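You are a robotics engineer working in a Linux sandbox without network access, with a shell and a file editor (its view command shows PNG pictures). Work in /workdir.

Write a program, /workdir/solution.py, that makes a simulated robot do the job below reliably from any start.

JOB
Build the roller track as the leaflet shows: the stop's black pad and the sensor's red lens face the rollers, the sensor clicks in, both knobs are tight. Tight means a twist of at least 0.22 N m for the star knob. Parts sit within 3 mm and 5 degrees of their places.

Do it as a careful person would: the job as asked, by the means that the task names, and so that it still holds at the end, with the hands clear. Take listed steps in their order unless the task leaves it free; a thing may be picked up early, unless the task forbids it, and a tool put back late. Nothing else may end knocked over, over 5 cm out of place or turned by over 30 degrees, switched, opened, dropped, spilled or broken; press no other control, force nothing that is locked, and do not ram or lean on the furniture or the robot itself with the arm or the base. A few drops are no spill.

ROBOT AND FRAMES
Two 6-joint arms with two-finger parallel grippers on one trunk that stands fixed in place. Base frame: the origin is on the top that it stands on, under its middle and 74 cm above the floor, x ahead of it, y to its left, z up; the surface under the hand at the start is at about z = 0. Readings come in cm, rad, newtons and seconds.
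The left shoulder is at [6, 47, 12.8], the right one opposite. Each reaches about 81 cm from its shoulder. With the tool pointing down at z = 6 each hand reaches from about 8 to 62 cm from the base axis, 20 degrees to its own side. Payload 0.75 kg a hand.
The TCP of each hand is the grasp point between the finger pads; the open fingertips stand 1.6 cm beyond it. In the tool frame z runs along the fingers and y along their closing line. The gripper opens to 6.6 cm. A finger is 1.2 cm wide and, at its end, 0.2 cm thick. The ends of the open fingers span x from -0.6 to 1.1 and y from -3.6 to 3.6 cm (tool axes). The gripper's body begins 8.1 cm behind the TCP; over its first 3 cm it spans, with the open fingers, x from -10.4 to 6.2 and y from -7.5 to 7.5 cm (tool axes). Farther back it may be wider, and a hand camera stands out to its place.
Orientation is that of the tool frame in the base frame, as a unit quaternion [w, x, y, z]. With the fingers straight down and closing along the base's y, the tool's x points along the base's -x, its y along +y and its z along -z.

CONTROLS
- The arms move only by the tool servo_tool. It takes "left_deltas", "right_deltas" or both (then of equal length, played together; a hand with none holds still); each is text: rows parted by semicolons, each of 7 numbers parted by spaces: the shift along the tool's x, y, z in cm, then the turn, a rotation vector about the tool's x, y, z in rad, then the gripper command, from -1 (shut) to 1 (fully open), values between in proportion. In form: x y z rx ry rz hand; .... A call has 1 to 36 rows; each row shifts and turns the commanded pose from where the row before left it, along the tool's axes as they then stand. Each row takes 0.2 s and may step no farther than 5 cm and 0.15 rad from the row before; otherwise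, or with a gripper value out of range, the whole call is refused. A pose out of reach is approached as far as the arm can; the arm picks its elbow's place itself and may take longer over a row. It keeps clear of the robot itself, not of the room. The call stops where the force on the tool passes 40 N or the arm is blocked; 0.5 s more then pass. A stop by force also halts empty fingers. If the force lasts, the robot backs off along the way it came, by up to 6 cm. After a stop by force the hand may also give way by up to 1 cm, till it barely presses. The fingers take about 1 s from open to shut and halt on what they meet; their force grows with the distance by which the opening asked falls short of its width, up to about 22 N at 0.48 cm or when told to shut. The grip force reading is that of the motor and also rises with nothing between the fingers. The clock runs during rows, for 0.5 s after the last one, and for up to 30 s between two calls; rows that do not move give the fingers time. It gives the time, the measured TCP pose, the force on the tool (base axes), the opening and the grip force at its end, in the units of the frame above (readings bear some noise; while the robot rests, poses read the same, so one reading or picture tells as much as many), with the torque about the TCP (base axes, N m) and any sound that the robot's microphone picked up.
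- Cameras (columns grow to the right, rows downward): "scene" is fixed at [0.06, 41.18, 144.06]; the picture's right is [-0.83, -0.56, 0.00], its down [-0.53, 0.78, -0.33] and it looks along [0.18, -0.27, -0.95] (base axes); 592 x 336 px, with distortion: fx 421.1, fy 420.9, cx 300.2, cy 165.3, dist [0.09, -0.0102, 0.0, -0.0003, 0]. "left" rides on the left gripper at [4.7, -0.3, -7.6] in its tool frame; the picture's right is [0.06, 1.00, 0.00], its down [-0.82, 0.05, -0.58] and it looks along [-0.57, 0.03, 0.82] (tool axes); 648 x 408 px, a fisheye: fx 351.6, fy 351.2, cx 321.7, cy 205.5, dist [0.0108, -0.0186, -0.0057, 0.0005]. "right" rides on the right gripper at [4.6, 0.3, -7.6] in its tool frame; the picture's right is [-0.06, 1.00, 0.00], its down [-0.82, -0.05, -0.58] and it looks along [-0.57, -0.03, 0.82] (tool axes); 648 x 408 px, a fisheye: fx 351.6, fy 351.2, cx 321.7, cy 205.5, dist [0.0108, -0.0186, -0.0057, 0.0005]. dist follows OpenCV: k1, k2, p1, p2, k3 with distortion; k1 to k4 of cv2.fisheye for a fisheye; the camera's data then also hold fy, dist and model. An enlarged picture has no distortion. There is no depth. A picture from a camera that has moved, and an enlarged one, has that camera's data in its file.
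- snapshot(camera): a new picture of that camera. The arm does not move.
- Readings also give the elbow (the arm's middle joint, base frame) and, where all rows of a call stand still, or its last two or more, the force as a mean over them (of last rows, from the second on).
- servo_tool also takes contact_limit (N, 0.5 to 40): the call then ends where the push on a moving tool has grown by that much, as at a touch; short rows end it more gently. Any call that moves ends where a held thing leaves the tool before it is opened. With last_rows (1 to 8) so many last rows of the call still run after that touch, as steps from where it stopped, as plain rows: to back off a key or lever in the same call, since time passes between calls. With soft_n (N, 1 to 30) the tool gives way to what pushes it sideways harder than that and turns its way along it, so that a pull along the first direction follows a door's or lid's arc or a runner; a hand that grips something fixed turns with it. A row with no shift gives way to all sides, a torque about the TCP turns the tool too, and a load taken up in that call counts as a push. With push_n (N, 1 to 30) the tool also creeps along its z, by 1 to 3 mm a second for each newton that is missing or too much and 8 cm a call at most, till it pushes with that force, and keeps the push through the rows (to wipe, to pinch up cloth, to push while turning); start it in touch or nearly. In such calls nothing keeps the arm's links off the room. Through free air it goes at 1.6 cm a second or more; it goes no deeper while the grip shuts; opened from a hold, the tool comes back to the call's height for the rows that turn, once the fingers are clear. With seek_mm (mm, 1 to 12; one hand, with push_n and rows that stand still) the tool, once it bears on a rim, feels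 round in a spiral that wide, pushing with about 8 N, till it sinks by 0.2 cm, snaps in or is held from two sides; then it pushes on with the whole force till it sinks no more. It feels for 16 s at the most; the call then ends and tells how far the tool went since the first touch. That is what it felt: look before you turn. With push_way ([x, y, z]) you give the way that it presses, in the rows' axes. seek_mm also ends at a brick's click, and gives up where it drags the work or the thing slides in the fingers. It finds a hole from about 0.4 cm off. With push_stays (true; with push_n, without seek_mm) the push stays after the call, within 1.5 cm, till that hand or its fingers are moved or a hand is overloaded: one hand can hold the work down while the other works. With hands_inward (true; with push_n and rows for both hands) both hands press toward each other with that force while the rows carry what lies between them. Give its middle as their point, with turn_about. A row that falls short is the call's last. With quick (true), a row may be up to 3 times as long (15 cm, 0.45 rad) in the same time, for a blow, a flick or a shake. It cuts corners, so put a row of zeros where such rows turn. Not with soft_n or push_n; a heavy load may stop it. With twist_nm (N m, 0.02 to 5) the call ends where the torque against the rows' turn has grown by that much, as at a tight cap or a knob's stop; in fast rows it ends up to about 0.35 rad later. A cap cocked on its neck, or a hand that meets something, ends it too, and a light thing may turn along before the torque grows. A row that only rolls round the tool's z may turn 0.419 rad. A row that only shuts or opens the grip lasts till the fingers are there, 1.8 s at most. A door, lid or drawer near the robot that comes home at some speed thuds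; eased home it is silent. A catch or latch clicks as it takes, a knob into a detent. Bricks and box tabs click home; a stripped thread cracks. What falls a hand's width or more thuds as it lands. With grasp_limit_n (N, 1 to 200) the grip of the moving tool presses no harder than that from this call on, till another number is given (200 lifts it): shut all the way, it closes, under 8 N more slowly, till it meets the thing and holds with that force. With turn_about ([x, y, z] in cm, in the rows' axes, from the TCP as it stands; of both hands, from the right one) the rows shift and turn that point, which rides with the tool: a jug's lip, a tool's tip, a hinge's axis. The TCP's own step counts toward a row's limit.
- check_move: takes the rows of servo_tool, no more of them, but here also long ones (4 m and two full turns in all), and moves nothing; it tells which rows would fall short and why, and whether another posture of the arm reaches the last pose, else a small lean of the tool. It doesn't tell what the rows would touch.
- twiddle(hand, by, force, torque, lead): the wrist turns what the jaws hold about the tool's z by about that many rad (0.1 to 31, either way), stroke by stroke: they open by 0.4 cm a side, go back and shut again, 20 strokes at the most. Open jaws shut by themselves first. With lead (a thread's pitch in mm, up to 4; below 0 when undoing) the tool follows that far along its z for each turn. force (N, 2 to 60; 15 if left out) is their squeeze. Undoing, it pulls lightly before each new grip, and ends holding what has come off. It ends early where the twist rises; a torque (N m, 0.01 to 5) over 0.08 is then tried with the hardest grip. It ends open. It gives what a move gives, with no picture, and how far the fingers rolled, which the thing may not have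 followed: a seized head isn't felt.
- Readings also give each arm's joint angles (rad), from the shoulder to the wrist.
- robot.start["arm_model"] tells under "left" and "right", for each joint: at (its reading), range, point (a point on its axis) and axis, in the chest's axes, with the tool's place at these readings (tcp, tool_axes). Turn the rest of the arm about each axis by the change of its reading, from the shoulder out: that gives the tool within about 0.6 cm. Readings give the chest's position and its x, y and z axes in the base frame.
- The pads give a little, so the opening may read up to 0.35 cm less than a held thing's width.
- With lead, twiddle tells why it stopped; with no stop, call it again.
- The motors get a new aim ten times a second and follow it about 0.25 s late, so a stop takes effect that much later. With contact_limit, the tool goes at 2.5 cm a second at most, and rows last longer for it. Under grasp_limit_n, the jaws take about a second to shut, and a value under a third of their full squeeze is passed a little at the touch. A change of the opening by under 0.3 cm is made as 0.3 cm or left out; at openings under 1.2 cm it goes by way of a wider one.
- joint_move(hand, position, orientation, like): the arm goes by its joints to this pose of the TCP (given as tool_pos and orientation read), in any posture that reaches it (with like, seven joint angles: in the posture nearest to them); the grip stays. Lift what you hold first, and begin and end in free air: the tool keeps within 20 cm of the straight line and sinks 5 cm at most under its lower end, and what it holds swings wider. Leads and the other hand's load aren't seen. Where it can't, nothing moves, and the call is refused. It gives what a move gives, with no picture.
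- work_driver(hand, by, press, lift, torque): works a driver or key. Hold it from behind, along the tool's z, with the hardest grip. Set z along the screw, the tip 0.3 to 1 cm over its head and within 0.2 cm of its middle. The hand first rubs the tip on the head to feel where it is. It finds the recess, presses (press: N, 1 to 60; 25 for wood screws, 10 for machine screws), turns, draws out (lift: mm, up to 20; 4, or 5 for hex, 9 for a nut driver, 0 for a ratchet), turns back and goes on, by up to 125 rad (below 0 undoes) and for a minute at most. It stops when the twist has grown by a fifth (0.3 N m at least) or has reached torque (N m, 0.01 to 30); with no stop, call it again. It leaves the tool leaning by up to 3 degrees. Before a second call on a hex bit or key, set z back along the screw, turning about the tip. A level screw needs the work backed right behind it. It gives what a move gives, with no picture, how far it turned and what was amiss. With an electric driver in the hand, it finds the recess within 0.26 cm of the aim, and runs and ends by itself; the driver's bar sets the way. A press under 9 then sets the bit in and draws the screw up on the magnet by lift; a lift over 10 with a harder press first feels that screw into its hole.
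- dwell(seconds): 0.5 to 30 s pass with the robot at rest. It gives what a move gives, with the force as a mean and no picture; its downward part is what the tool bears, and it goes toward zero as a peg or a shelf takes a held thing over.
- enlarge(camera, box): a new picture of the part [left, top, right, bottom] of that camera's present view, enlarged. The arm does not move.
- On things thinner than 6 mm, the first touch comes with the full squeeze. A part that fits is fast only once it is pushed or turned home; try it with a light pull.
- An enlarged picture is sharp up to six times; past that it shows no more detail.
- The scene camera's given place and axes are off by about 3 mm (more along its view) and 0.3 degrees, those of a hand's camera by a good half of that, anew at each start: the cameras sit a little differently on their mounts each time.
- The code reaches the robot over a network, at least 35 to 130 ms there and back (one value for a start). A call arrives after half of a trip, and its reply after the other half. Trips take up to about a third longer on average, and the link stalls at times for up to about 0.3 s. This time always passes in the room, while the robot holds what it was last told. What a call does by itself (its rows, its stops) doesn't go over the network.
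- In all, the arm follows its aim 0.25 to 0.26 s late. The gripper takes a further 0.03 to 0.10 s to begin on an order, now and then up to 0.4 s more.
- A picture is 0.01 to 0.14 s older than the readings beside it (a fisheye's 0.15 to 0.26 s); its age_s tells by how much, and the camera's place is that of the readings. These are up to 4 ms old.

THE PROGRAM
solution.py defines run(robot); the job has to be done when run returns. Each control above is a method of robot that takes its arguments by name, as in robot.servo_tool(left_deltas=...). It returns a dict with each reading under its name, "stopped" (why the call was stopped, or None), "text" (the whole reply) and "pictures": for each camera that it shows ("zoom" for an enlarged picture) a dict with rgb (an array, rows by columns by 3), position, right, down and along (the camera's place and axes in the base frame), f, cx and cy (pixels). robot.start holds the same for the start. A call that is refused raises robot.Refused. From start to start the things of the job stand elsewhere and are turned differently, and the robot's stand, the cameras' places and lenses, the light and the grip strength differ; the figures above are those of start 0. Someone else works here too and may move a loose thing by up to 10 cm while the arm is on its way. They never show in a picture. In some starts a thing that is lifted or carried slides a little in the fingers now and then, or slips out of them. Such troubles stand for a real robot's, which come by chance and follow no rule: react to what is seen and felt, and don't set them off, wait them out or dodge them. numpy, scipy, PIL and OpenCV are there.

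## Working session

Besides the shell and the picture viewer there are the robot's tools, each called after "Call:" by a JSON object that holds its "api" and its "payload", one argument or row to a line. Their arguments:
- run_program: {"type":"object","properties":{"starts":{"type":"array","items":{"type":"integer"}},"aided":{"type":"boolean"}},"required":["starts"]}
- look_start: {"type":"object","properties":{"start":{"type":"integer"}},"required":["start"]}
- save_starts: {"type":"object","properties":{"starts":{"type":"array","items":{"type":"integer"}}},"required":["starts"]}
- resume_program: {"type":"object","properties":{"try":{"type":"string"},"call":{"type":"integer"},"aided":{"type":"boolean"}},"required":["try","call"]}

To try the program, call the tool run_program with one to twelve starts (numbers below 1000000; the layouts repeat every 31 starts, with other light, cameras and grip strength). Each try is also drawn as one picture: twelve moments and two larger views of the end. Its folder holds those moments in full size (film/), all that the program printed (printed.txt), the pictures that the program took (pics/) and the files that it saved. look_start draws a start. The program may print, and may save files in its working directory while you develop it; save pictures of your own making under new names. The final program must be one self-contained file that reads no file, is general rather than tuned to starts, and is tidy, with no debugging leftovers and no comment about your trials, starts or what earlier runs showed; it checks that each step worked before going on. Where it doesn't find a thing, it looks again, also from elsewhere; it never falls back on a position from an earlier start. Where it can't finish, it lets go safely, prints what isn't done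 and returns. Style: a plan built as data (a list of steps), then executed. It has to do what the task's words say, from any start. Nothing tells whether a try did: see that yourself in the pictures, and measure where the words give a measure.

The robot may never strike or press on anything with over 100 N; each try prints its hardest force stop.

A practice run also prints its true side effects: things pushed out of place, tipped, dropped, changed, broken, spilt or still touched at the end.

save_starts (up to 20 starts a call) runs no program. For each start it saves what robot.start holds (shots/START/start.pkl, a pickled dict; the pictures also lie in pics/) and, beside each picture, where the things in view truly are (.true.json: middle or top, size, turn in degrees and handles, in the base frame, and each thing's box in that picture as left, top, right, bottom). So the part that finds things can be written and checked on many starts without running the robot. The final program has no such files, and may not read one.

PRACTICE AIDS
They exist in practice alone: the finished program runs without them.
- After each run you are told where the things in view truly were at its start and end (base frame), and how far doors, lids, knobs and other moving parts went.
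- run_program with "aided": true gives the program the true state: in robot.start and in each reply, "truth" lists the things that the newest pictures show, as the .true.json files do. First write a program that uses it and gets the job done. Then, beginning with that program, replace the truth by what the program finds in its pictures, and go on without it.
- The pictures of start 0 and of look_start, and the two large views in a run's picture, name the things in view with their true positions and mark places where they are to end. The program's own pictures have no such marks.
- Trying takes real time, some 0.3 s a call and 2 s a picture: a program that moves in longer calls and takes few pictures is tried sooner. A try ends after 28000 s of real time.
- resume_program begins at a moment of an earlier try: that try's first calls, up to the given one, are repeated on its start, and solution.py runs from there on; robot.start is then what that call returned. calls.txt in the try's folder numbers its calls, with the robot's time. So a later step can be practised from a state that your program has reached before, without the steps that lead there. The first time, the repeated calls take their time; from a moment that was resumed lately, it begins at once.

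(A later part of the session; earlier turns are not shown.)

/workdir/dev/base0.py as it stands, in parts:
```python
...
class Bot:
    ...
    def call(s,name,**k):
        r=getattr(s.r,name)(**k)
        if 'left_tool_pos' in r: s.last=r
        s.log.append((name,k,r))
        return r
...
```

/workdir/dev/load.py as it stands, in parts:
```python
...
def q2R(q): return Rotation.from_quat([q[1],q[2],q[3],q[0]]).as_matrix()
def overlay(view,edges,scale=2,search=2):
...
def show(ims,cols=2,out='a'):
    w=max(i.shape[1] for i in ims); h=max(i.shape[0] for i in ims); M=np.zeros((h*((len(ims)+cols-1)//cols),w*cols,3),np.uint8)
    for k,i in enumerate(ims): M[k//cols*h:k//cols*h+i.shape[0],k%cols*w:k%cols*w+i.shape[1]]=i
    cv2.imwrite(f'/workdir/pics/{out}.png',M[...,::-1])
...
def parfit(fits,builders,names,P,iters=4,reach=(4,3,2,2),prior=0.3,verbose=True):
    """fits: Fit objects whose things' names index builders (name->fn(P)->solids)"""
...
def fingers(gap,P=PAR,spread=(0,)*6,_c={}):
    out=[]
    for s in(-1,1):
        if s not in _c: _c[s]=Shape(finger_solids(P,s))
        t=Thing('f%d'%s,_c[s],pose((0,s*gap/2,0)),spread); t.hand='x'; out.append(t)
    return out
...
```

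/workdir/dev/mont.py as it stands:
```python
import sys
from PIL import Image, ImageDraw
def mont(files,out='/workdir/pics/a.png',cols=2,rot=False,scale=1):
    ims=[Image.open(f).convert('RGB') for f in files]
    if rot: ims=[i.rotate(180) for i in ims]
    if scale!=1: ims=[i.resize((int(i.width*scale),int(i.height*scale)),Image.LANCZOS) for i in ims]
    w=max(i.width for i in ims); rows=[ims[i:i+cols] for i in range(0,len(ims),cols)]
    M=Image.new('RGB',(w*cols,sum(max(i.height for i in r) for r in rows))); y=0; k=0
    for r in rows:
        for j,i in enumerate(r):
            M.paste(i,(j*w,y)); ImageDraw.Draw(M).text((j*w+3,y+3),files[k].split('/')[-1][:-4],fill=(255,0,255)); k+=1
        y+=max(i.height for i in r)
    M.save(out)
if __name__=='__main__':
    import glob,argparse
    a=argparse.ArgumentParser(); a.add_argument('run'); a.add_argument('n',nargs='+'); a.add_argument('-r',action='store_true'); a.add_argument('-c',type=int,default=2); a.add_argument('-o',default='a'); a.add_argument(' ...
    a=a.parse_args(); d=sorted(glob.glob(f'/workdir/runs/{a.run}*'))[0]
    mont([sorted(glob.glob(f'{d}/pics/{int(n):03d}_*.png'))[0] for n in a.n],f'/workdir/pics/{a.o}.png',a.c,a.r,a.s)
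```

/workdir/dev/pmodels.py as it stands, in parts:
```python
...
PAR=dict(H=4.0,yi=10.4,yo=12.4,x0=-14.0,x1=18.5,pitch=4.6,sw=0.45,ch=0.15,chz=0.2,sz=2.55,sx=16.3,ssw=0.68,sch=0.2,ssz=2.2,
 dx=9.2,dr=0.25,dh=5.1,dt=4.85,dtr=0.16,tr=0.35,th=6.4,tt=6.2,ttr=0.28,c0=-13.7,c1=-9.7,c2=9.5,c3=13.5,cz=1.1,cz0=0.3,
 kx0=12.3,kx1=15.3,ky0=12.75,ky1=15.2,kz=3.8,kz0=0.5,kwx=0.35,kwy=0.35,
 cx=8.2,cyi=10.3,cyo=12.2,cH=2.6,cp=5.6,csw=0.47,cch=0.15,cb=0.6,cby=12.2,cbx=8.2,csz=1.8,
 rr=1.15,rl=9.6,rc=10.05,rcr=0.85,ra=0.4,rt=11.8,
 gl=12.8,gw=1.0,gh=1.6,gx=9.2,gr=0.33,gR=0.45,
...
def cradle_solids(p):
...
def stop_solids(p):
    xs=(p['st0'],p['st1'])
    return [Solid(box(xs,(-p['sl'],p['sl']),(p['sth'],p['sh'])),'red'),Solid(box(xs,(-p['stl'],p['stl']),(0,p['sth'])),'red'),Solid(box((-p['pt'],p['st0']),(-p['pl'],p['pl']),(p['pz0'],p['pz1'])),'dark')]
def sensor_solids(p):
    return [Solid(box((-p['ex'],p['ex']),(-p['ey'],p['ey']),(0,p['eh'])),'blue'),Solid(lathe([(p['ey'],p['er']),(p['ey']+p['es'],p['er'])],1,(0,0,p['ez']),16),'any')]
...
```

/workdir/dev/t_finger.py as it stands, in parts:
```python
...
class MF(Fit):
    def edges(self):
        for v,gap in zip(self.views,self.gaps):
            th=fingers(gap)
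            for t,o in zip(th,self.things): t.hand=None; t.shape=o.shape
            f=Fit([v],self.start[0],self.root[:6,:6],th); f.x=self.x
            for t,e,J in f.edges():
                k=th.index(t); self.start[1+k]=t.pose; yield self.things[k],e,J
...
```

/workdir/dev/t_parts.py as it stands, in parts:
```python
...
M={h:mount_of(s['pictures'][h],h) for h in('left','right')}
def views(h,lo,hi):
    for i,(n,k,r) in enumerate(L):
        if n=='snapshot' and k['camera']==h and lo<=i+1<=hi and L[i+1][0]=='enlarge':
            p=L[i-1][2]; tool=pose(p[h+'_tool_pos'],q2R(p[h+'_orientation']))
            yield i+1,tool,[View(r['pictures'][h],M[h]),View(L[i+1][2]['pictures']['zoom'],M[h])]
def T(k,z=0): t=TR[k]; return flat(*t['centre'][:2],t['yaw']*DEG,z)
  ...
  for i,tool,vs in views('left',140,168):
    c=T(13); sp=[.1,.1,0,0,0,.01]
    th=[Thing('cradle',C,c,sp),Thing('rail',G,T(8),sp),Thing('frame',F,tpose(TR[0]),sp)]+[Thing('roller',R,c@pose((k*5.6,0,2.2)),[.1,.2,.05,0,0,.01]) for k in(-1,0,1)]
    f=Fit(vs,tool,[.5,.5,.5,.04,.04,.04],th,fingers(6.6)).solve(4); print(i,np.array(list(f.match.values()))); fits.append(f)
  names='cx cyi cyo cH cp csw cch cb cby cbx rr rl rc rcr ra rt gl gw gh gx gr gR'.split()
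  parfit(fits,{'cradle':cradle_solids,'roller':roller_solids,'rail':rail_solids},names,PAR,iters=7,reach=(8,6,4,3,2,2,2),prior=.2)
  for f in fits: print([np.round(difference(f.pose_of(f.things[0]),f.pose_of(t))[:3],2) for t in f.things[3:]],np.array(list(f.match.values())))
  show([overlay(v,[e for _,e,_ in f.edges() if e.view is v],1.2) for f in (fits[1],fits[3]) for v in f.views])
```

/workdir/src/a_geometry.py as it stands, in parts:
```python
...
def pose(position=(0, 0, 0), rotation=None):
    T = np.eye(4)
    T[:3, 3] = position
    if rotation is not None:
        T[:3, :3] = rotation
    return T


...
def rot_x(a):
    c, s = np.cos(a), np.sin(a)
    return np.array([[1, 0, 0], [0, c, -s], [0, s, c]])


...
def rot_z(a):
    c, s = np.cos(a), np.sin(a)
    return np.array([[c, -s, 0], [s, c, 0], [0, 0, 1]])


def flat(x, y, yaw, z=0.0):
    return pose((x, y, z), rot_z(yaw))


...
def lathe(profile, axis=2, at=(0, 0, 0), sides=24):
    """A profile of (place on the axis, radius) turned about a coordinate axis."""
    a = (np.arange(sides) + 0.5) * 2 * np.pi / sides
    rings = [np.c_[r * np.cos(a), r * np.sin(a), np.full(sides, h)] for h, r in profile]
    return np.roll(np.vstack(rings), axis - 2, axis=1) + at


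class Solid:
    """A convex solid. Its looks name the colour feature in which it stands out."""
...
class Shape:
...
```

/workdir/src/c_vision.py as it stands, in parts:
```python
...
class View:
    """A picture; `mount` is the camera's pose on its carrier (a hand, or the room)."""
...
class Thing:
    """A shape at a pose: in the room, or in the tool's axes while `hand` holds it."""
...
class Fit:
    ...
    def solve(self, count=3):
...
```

View /workdir/pics/a.png

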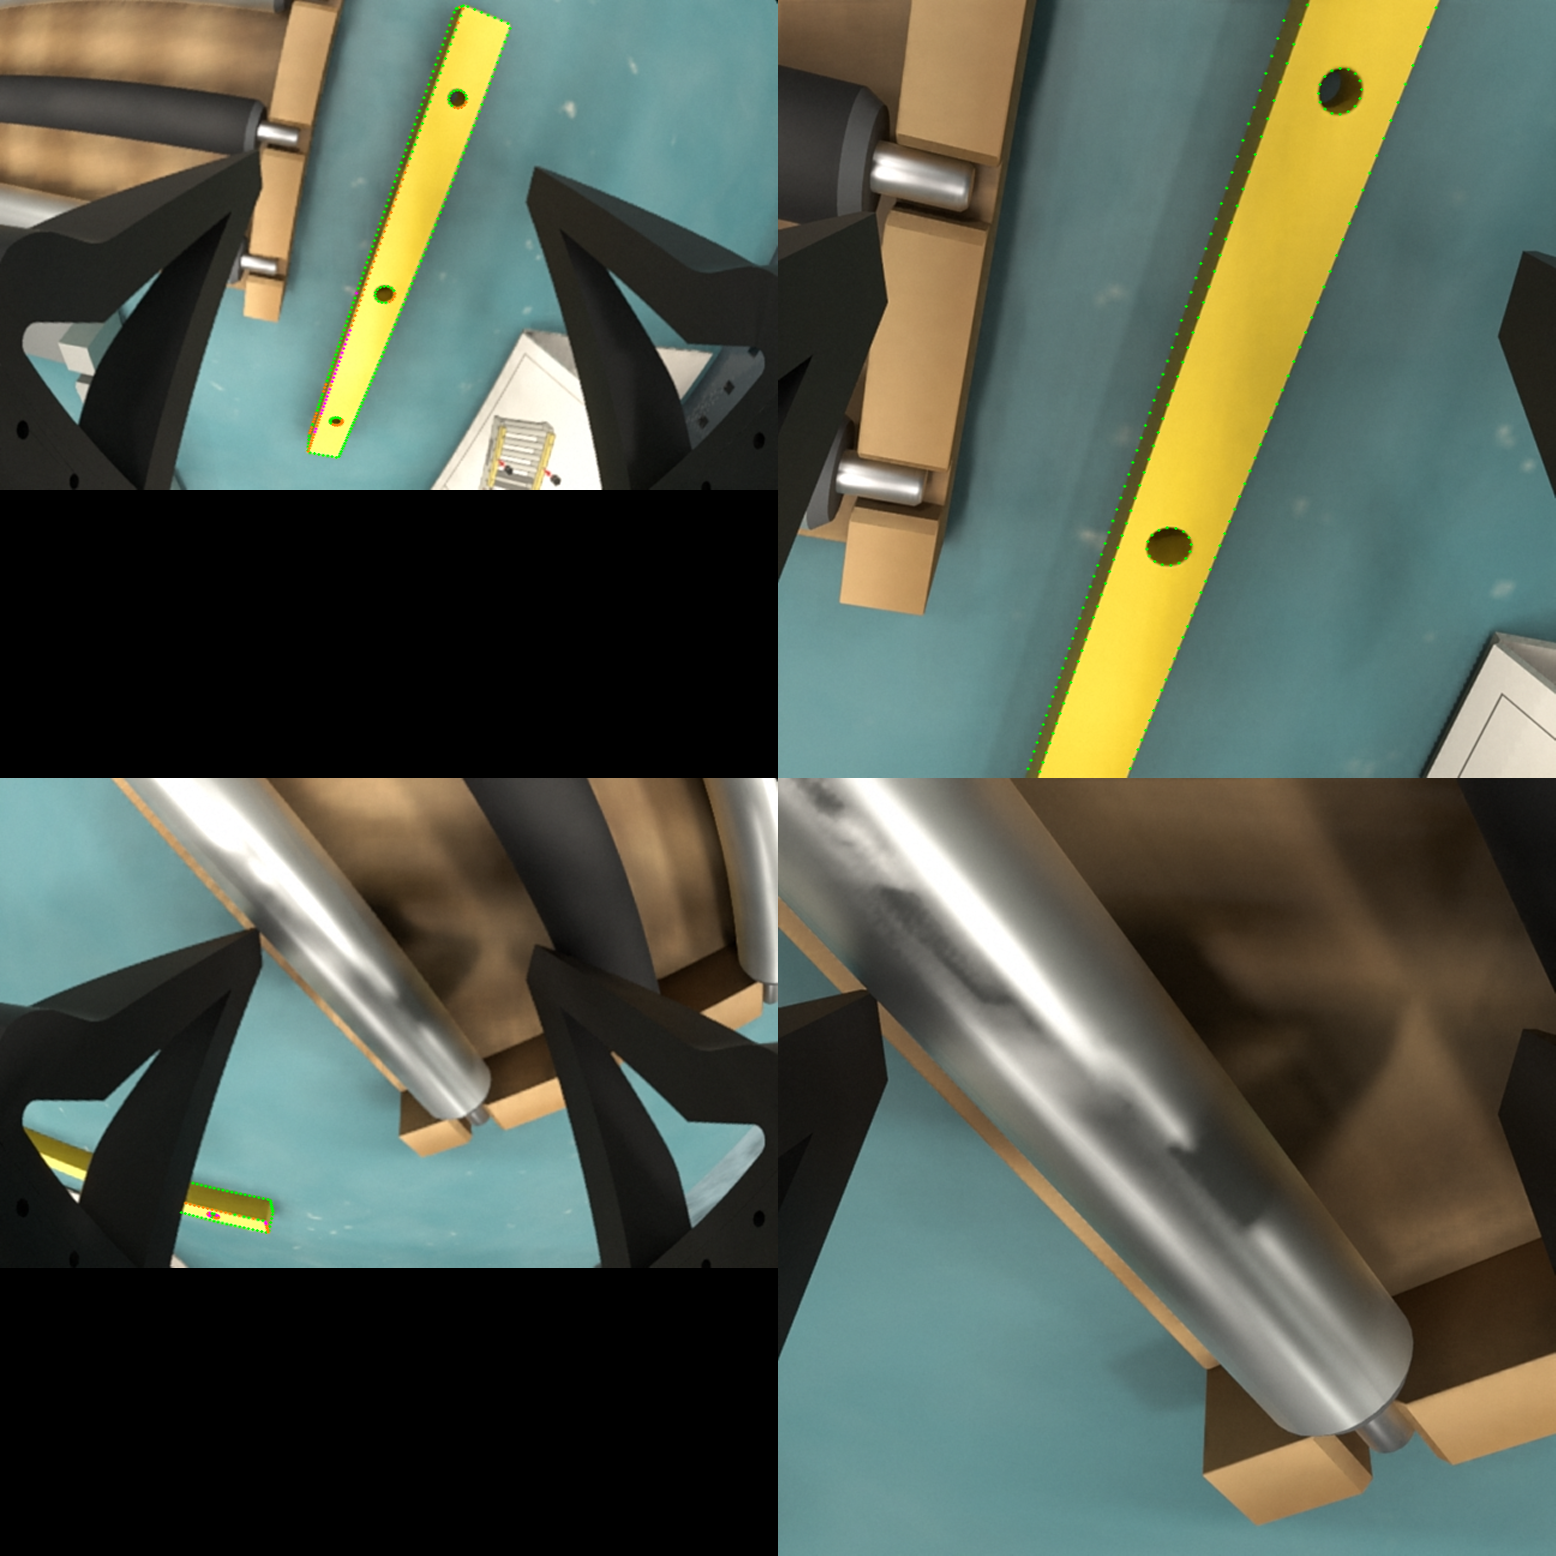

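```bash
cd /workdir; sed -i 's/c=T(13)/c=T(14)/; s/views(.left.,140,168)/views("left",130,152)/; s/(fits\[1\],fits\[3\])/(fits[1],fits[5])/; s/,1.2) for f/,1) for f/' dev/t_parts.py; python3 dev/t_parts.py
```

```text
131 [0.52 0.81 0.89 0.74 0.77 0.75]
135 [0.54 0.82 0.99 0.71 0.68 0.74]
139 [0.76 0.87 0.9  0.75 0.93 0.83]
143 [0.53 0.94 0.96 0.54 0.8  0.67]
147 [0.56 0.85 0.   0.88 0.89 0.63]
151 [0.   0.88 0.97 0.   0.   0.  ]
match 0.666; match 0.690; match 0.706; match 0.726; match 0.732; match 0.737; match 0.741; 
 cx=8.378(±0.02), cyi=10.888(±0.03), cyo=12.536(±0.03), cH=2.063(±0.03), cp=5.698, csw=0.532, cch=0.002, cb=0.187(±0.04), cby=12.574(±0.03), cbx=8.330(±0.02), rr=1.149, rl=9.936(±0.07), rc=9.964(±0.02), rcr=1.151, ra=0.406, rt=11.709(±0.03), gl=12.789(±0.03), gw=1.001, gh=1.528, gx=9.191(±0.02), gr=0.365, gR=0.463
[array([-5.67,  0.01,  2.18]), array([-0.1 ,  0.02,  2.15]), array([ 5.46, -0.04,  2.24])] [0.89 0.91 0.87 0.88 0.87 0.89]
[array([-5.42, -0.07,  2.19]), array([ 0.14, -0.06,  2.16]), array([ 5.72, -0.06,  2.17])] [0.85 0.91 0.98 0.79 0.79 0.87]
[array([-5.69, -0.27,  2.26]), array([-0.1 , -0.2 ,  2.14]), array([ 5.45, -0.55,  2.23])] [0.93 0.88 0.94 0.81 0.94 0.85]
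[array([-5.57,  0.54,  2.2 ]), array([-0.02,  0.55,  2.21]), array([5.63, 0.26, 2.21])] [0.9  0.94 0.97 0.58 0.7  0.78]
[array([-5.72,  0.45,  2.2 ]), array([-0.15,  0.86,  2.16]), array([5.43, 0.42, 2.2 ])] [0.72 0.89 0.   0.95 0.81 0.65]
[array([-5.6,  0. ,  2.2]), array([0. , 0. , 2.2]), array([5.6, 0. , 2.2])] [0.   0.91 0.98 0.   0.   0.  ]
```

View /workdir/pics/a.png

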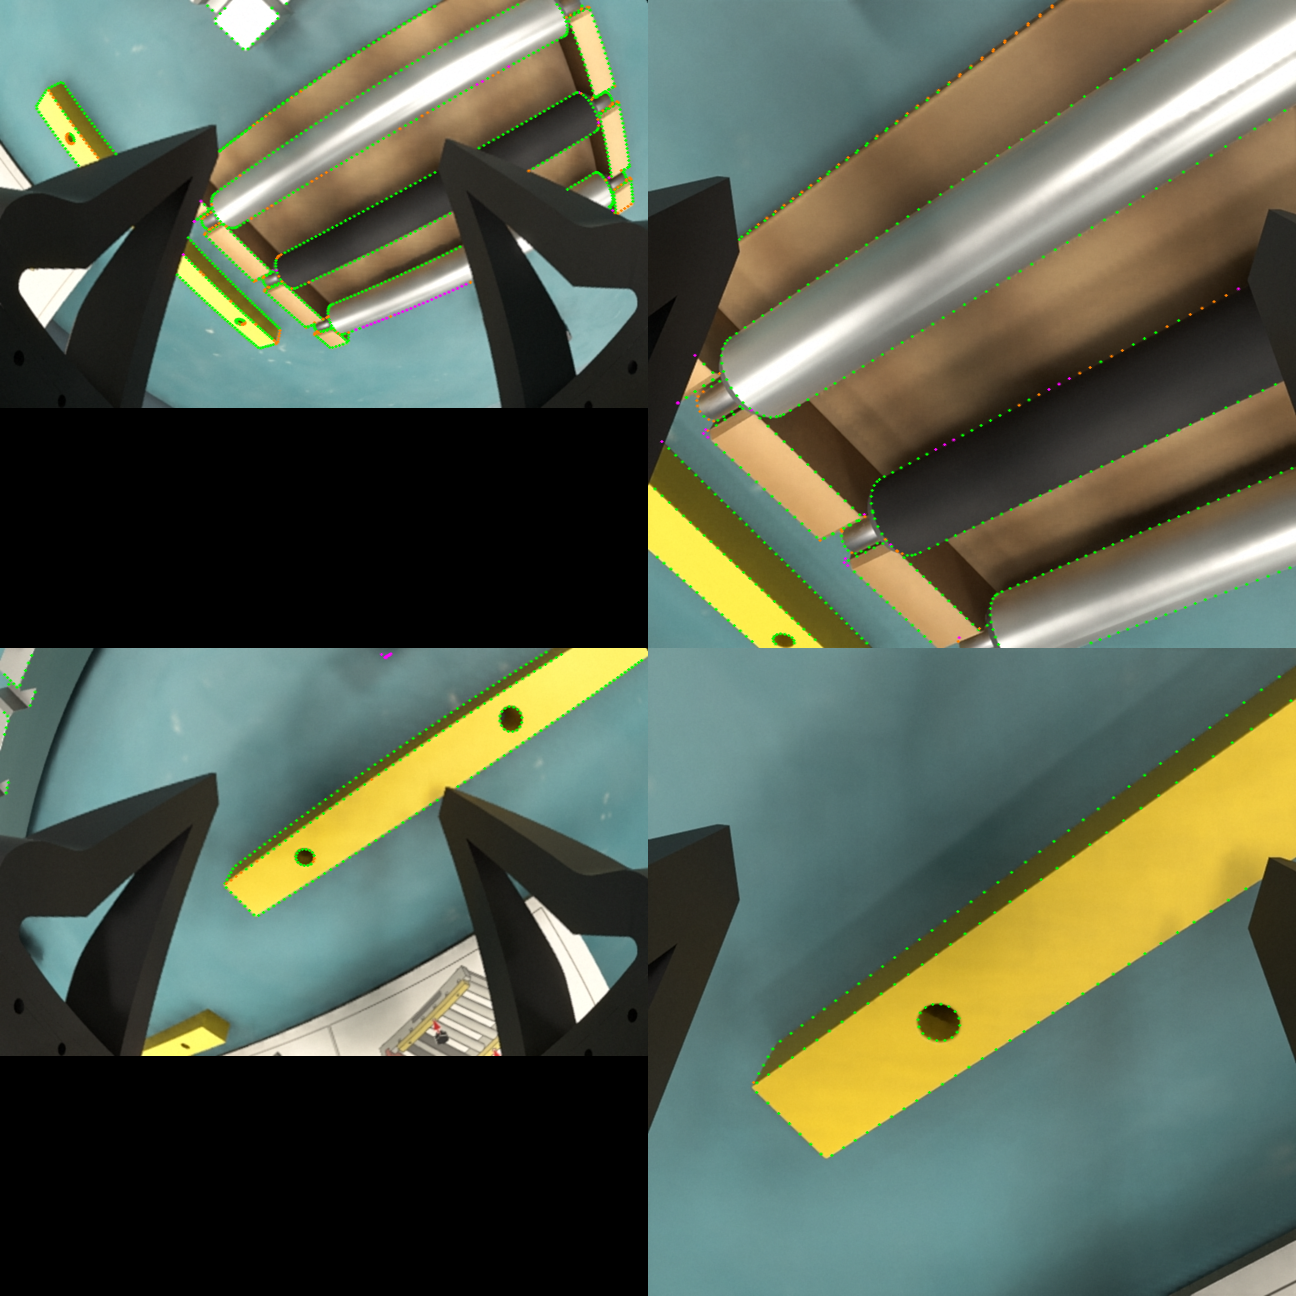

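```bash
cd /workdir; python3 - <<'EOF'
s=open('dev/t_parts.py').read()
s=s.replace("names='cx cyi cyo cH cp csw cch cb cby cbx rr rl rc rcr ra rt gl gw gh gx gr gR'","names='cyi csw cch cb rl rc rcr ra gh gr gR'")
s=s.replace("  fits=[]\n","  fits=[]; PAR.update(cyi=10.6,cb=.5,rl=9.9,rc=10.3,rcr=.85,csw=.5,gh=1.55,gr=.365,gR=.463)\n")
s=s.replace("sp=[.1,.1,0,0,0,.01]","sp=[.03,.03,0,0,0,.005]").replace("[.1,.2,.05,0,0,.01]","[.05,.1,.02,0,0,.005]").replace("(fits[1],fits[5])","(fits[1],fits[4])").replace("130,152","130,148")
open('dev/t_parts.py','w').write(s)
EOF
python3 dev/t_parts.py
```

```text
131 [0.81 0.89 0.88 0.83 0.84 0.86]
135 [0.75 0.91 0.98 0.75 0.75 0.83]
139 [0.87 0.87 0.92 0.77 0.92 0.85]
143 [0.79 0.94 0.96 0.52 0.77 0.71]
147 [0.68 0.88 0.   0.85 0.81 0.66]
match 0.793; match 0.810; match 0.820; match 0.823; match 0.826; match 0.826; match 0.828; 
 cyi=10.604, csw=0.543, cch=0.155, cb=0.538, rl=10.057, rc=10.361, rcr=0.947, ra=0.405, gh=1.537, gr=0.365, gR=0.464
[array([-5.66, -0.04,  2.21]), array([-0.06, -0.04,  2.2 ]), array([ 5.53, -0.05,  2.21])] [0.83 0.91 0.88 0.9  0.89 0.92]
[array([-5.66,  0.02,  2.21]), array([-0.06, -0.03,  2.2 ]), array([ 5.55, -0.02,  2.19])] [0.8  0.92 0.98 0.74 0.78 0.86]
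[array([-5.63,  0.06,  2.22]), array([-0.04, -0.02,  2.18]), array([5.54, 0.06, 2.22])] [0.9  0.89 0.91 0.79 0.95 0.86]
[array([-5.66, -0.06,  2.2 ]), array([-0.03, -0.05,  2.2 ]), array([ 5.54, -0.05,  2.2 ])] [0.85 0.95 0.96 0.58 0.87 0.8 ]
[array([-5.64,  0.04,  2.2 ]), array([-0.06, -0.06,  2.19]), array([ 5.54, -0.05,  2.2 ])] [0.73 0.89 0.   0.86 0.89 0.77]
```

View /workdir/pics/a.png

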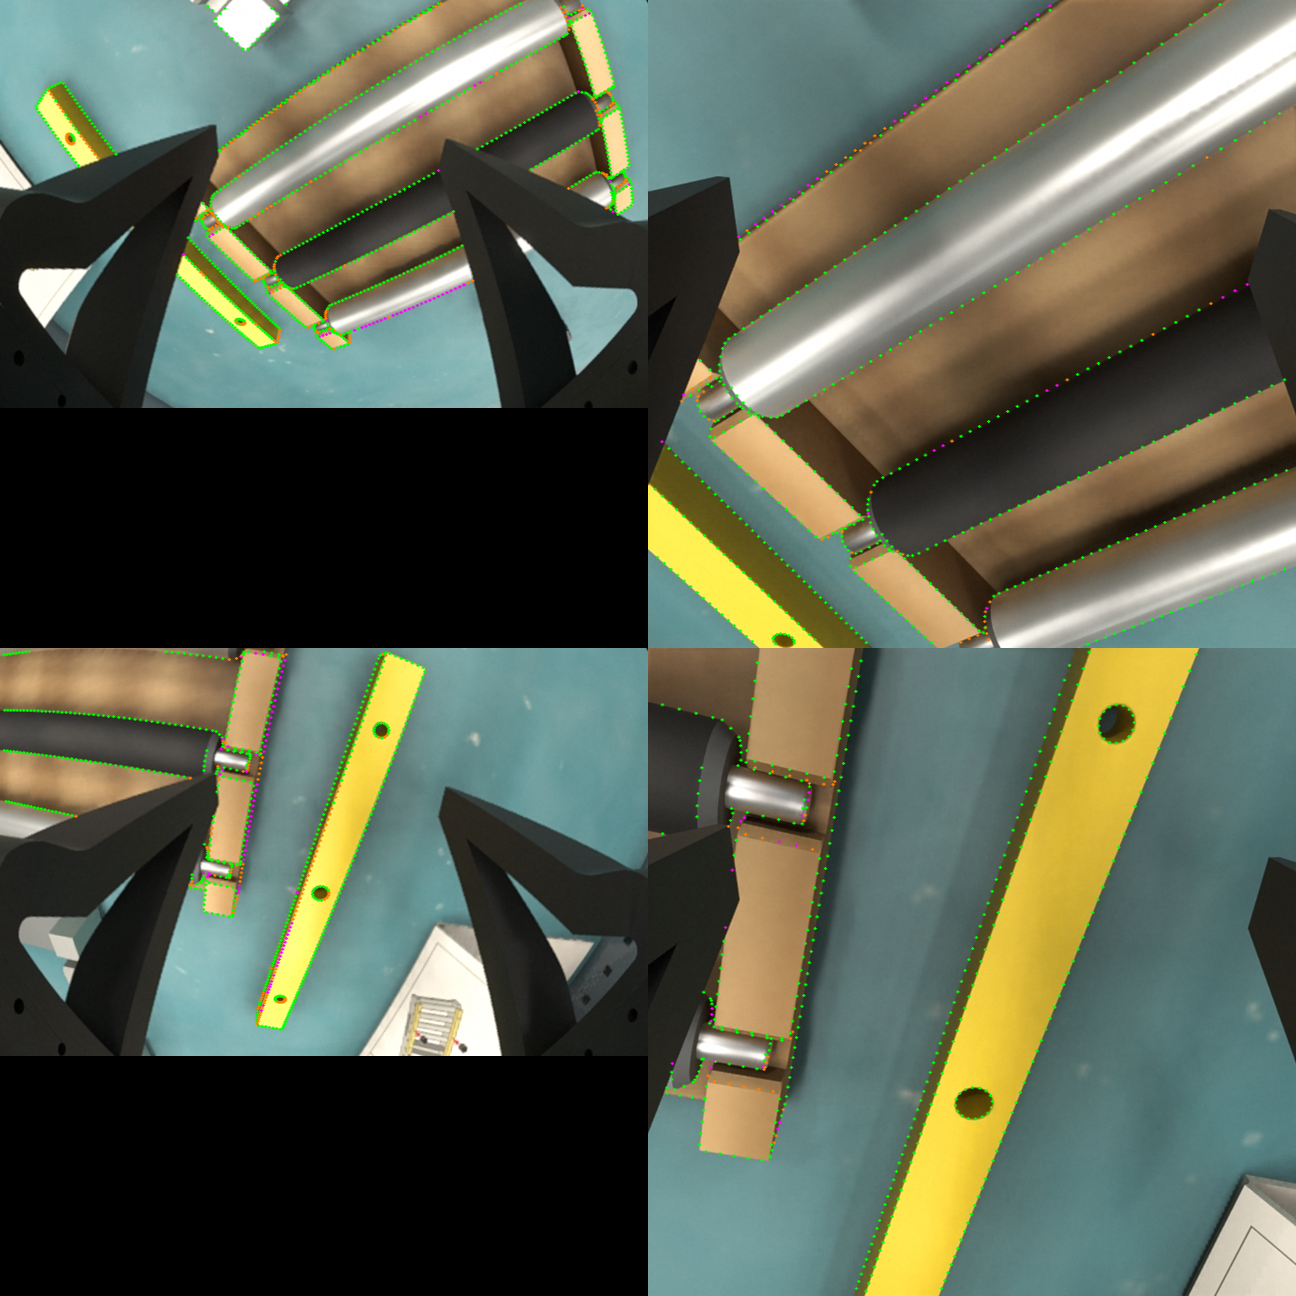

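```bash
cd /workdir; cat >> dev/pmodels.py <<'EOF'
PAR.update(cyi=10.6,csw=.55,cch=.15,cb=.5,rl=10.05,rc=10.32,rcr=.95,ra=.4,gh=1.56,gr=.365,gR=.465)
def knob_solids(p):
    S=[Solid(lathe([(0,p['nhr']),(p['nz'],p['nhr'])]),'dark'),Solid(lathe([(p['nz'],p['nr']),(p['nh'],p['nr'])]),'dark')]
    for k in range(6): S.append(Solid(lathe([(p['nz'],p['nl']),(p['nh'],p['nl'])],2,rot_z(k*np.pi/3)[:,0]*(p['nR']-p['nl']),16),'dark'))
    return S
PAR.update(nl=.5)
EOF
cat > dev/t_parts2.py <<'EOF'
__name__='x'
exec(open('/workdir/dev/t_parts.py').read())
fits=[]
PAR.update(pl=8.5,pz0=2.9,pz1=4.3,stl=9.8,sth=1.0)
S=Shape(stop_solids(PAR)); E=Shape(sensor_solids(PAR))
V=list(views('right',0,999))
for i,tool,vs in V[:3]:
    best=None
    for fl in (0,np.pi):
        Ts=T(7)@flat(0,0,fl)@pose((.25,0,0))
        f=Fit(vs,tool,[.5,.5,.5,.04,.04,.04],[Thing('stop',S,Ts)],fingers(6.6)).solve(4); print(i,fl,f.match.values(),f.score)
        if best is None or f.score>best.score: best=f
    fits.append(best)
parfit(fits,{'stop':stop_solids},'st0 sth stl pt pl pz0 pz1'.split(),PAR,iters=7,reach=(12,8,6,4,3,2,2),prior=.3)
ims=[overlay(f.views[1],[e for _,e,_ in f.edges() if e.view is f.views[1]],.8) for f in fits]
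fits=[]
for i,tool,vs in V[3:]:
    best=None
    for fl in range(4):
        Ts=T(12)@flat(0,0,fl*np.pi/2)@pose((0,2.1,.7),rot_x(np.pi/2))
        f=Fit(vs[::-1],tool,[.5,.5,.5,.04,.04,.04],[Thing('sensor',E,Ts)],fingers(6.6)).solve(6); print(i,fl,f.match.values(),f.score)
        if best is None or f.score>best.score: best=f
    fits.append(best)
parfit(fits,{'sensor':sensor_solids},'ex ey es er ez'.split(),PAR,iters=7,reach=(12,8,6,4,3,2,2),prior=.3)
ims+=[overlay(f.views[0],[e for _,e,_ in f.edges() if e.view is f.views[0]],2)[300:800,350:860] for f in fits]
show(ims,3)
EOF
python3 dev/t_parts2.py; python3 dev/mont.py 004 $(ls runs/004_start0/pics | grep png | cut -c1-3 | awk '$1>=40' | head -12) -r -c 3 -s .6 -o b
```

```text
168 0 dict_values([np.float64(0.5926148149761704)]) 86.24474501113025
168 3.141592653589793 dict_values([np.float64(0.7050689853341217)]) 122.39251479661213
172 0 dict_values([np.float64(0.6733314670057314)]) 95.89291078662437
172 3.141592653589793 dict_values([np.float64(0.7397172612045869)]) 140.89839824995408
176 0 dict_values([np.float64(0.6014256959113095)]) 95.26353100368489
176 3.141592653589793 dict_values([np.float64(0.6561114296643064)]) 117.06245179632171
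match 0.719; match 0.773; match 0.794; match 0.805; match 0.737; match 0.742; match 0.782; 
 st0=-0.781, sth=1.125, stl=10.319(±0.02), pt=1.276(±0.09), pl=9.150(±0.14), pz0=2.900(±0.30), pz1=4.316(±0.12)
180 0 dict_values([np.float64(0.8273034775926904)]) 96.62451763542664
180 1 dict_values([np.float64(0.3426541765291043)]) -17.113919338061738
180 2 dict_values([np.float64(0.7924406335178756)]) 86.36420421323422
180 3 dict_values([np.float64(0.35791627135102383)]) -13.718657275739574
184 0 dict_values([np.float64(0.6678813879381131)]) 63.27421856333473
184 1 dict_values([np.float64(0.3565285620896257)]) -15.137862192628969
184 2 dict_values([np.float64(0.6486961300358246)]) 57.53443085379224
184 3 dict_values([np.float64(0.2808842901175341)]) -33.14605059250897
match 0.746; match 0.907; match 0.916; match 0.915; match 0.914; match 0.914; match 0.914; 
 ex=1.087, ey=0.654, es=0.687, er=0.400, ez=3.257
```

View /workdir/pics/a.png

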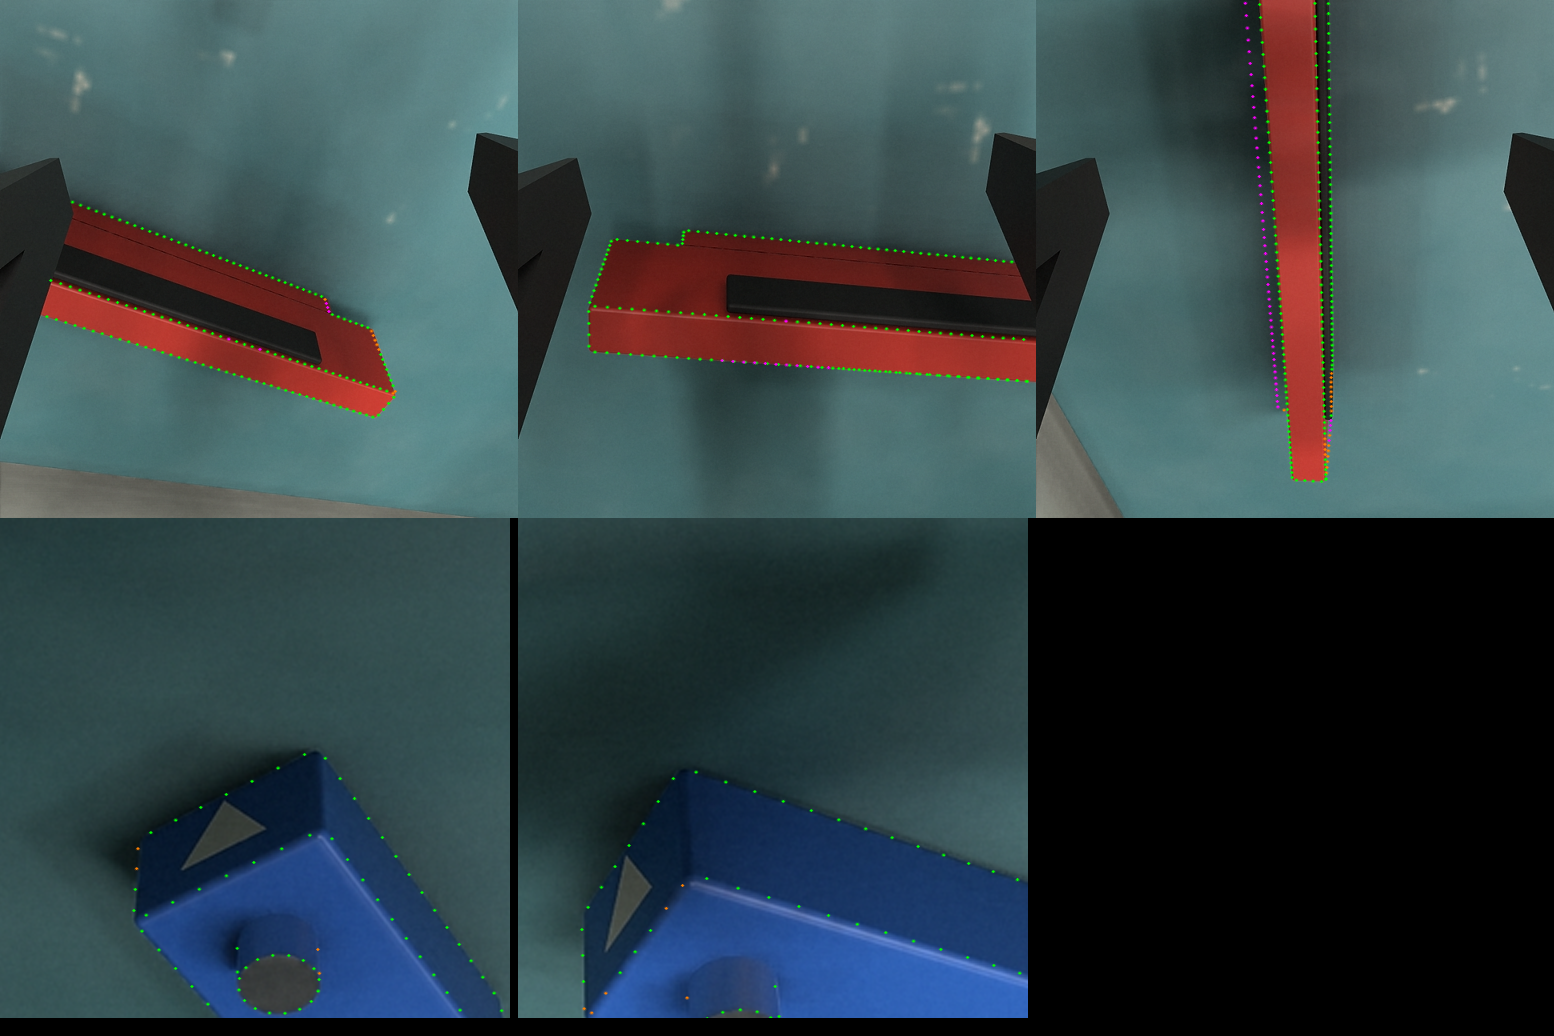

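View /workdir/pics/b.png

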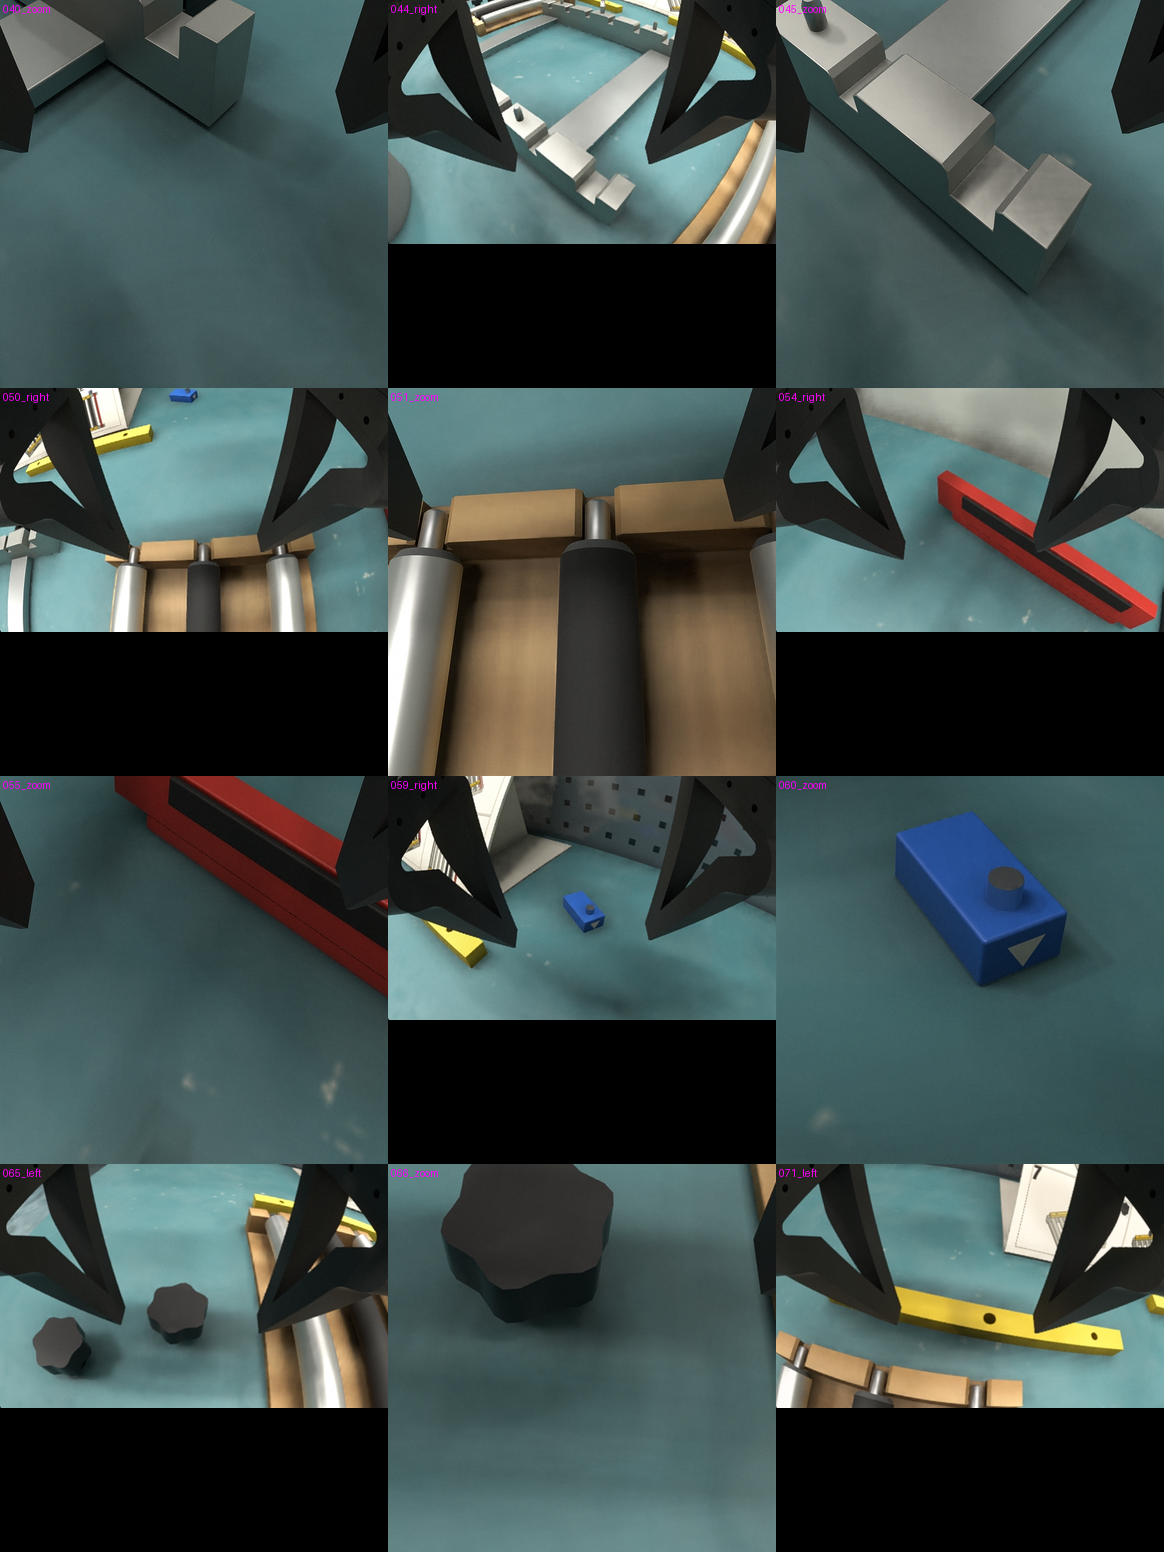

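```bash
cd /workdir; cat > dev/t_parts2.py <<'EOF'
__name__='x'
exec(open('/workdir/dev/t_parts.py').read())
fits=[]
PAR.update(pl=8.6,pz0=3.0,pz1=4.5,stl=10.3,sth=1.1,st0=-.7,st1=.7,pt=1.0)
S=Shape(stop_solids(PAR))
V=list(views('right',0,999))
for i,tool,vs in V[:3]:
    fits.append(Fit(vs,tool,[.5,.5,.5,.04,.04,.04],[Thing('stop',S,T(7)@pose((.15,0,0)))],fingers(6.6)).solve(4))
parfit(fits,{'stop':stop_solids},'st0 sth stl pt pl pz0 pz1'.split(),PAR,iters=9,reach=(14,12,8,6,4,3,2,2,2),prior=.3)
ims=[overlay(f.views[1],[e for _,e,_ in f.edges() if e.view is f.views[1]],.8) for f in fits]
L4=pickle.load(open('runs/004_start0/log.pkl','rb'))
K=Shape(knob_solids(PAR),.15); fits=[]
for i,(n,k,r) in enumerate(L4):
    if n=='snapshot' and k['camera']=='left':
        p=L4[i-1][2]; tool=pose(p['left_tool_pos'],q2R(p['left_orientation']))
        if tool[1,3]>40:
            vs=[View(r['pictures']['left'],M['left']),View(L4[i+1][2]['pictures']['zoom'],M['left'])]
            f=Fit(vs,tool,[.5,.5,.5,.04,.04,.04],[Thing('knob',K,T(k),[.05,.05,0,0,0,.3]) for k in(10,11)]+[Thing('cradle',Shape(cradle_solids(PAR)),T(14))],fingers(6.6)).solve(6); print(i,f.match.values()); fits.append(f)
parfit(fits,{'knob':knob_solids},'nR nr nz nhr nl'.split(),PAR,iters=7,reach=(12,8,6,4,3,2,2),prior=.2)
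ims+=[overlay(v,[e for _,e,_ in f.edges() if e.view is v],s)[a:a+500,b:b+518] for f in fits[:1] for v,s,a,b in zip(f.views,(1.5,1),(50,150),(400,130))]
show(ims,3)
EOF
python3 dev/t_parts2.py
```

```text
match 0.798; match 0.869; match 0.886; match 0.898; match 0.900; match 0.901; match 0.902; match 0.902; match 0.901; 
 st0=-0.766, sth=1.172, stl=10.324(±0.02), pt=1.085, pl=8.893(±0.02), pz0=3.443(±0.02), pz1=4.788(±0.09)
57 dict_values([np.float64(0.29725523454318936), np.float64(0.472197834020633), np.float64(0.698503352467341)])
match 0.520; match 0.704; match 0.699; match 0.701; match 0.693; match 0.705; match 0.705; 
 nR=1.780, nr=1.516, nz=1.092(±0.02), nhr=1.019(±0.03), nl=0.604(±0.02)
```

View /workdir/pics/a.png

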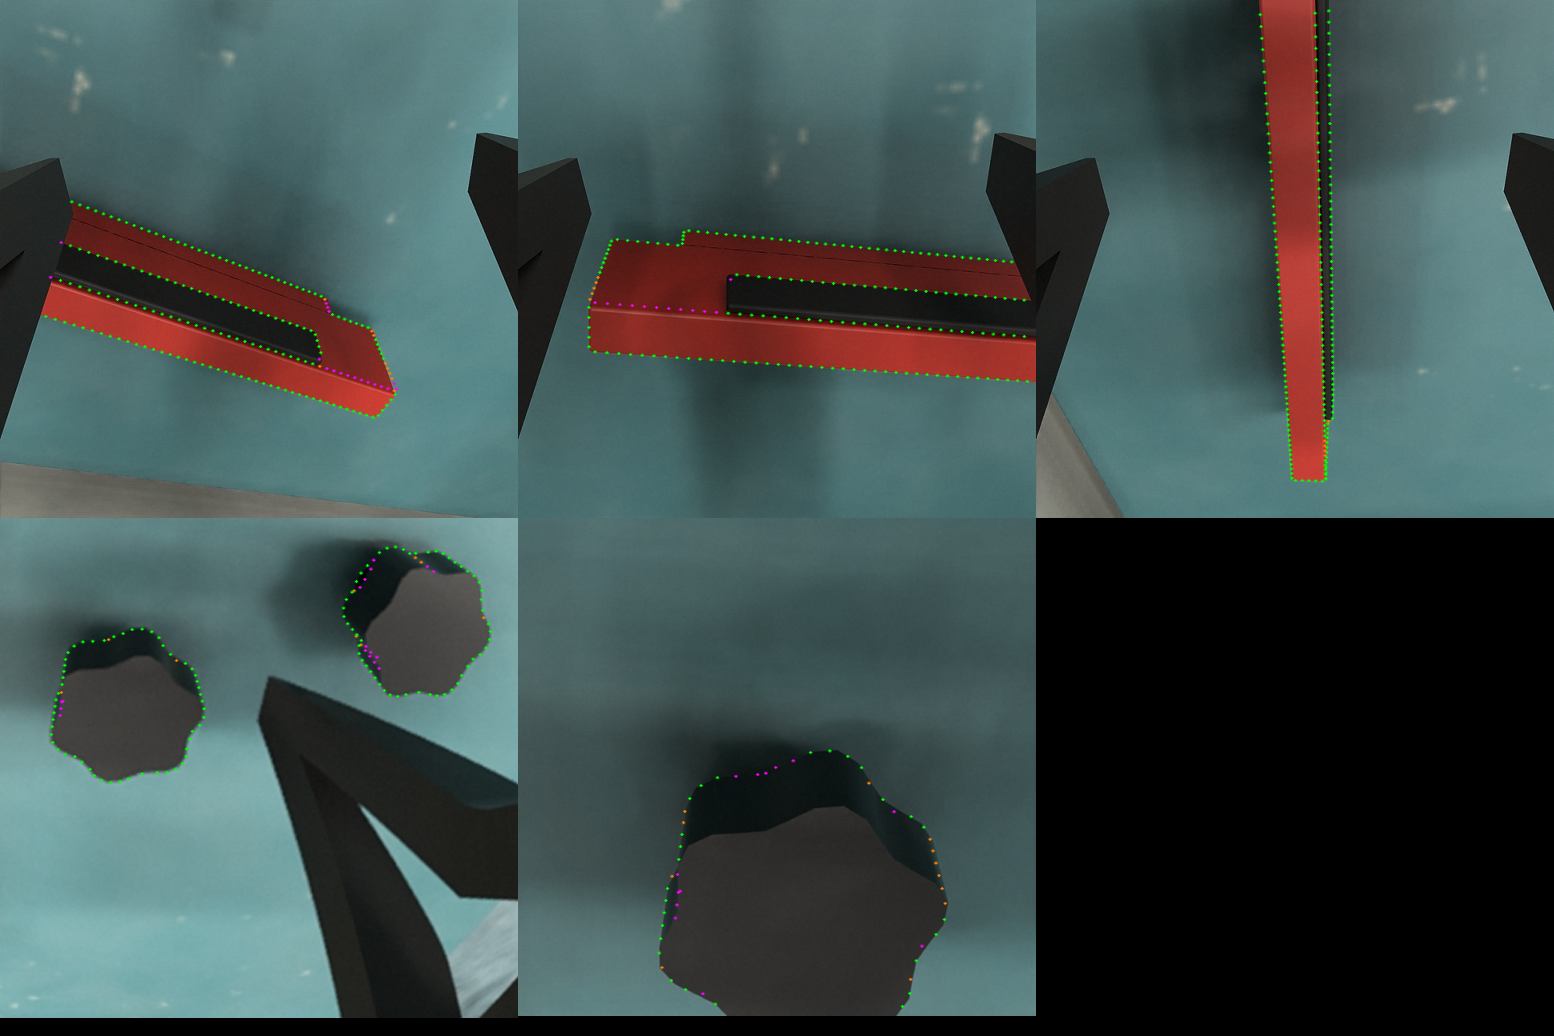

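```bash
cd /workdir; cat > dev/t_parts2.py <<'EOF'
__name__='x'
exec(open('/workdir/dev/t_parts.py').read())
fits=[]
PAR.update(pl=8.9,pz0=3.3,pz1=4.6,stl=10.3,sth=1.15,st0=-.6,st1=.6,pt=.95)
S=Shape(stop_solids(PAR))
V=list(views('right',0,999))
for i,tool,vs in V[:3]:
    fits.append(Fit(vs,tool,[.5,.5,.5,.04,.04,.04],[Thing('stop',S,T(7)@pose((.15,0,0)))],fingers(6.6)).solve(4))
parfit(fits,{'stop':stop_solids},'sth stl pt pl pz0 pz1'.split(),PAR,iters=4,reach=(6,4,3,2,2,2),prior=.1)
parfit(fits,{'stop':stop_solids},'st0 sth stl pt pl pz0 pz1'.split(),PAR,iters=4,reach=(3,2,2,2),prior=.1)
ims=[overlay(f.views[1],[e for _,e,_ in f.edges() if e.view is f.views[1]],2.2)[a:a+450,b:b+520] for f,a,b in zip(fits,(750,600,950),(600,150,500))]
show(ims,3)
EOF
python3 dev/t_parts2.py
```

```text
match 0.749; match 0.783; match 0.791; match 0.787; 
 sth=1.141(±0.02), stl=10.484, pt=0.781, pl=9.078(±0.02), pz0=3.106, pz1=4.701(±0.06)
match 0.789; match 0.834; match 0.865; match 0.872; 
 st0=-0.770, sth=1.128, stl=10.367(±0.02), pt=0.986, pl=9.035, pz0=3.138, pz1=4.771(±0.05)
```

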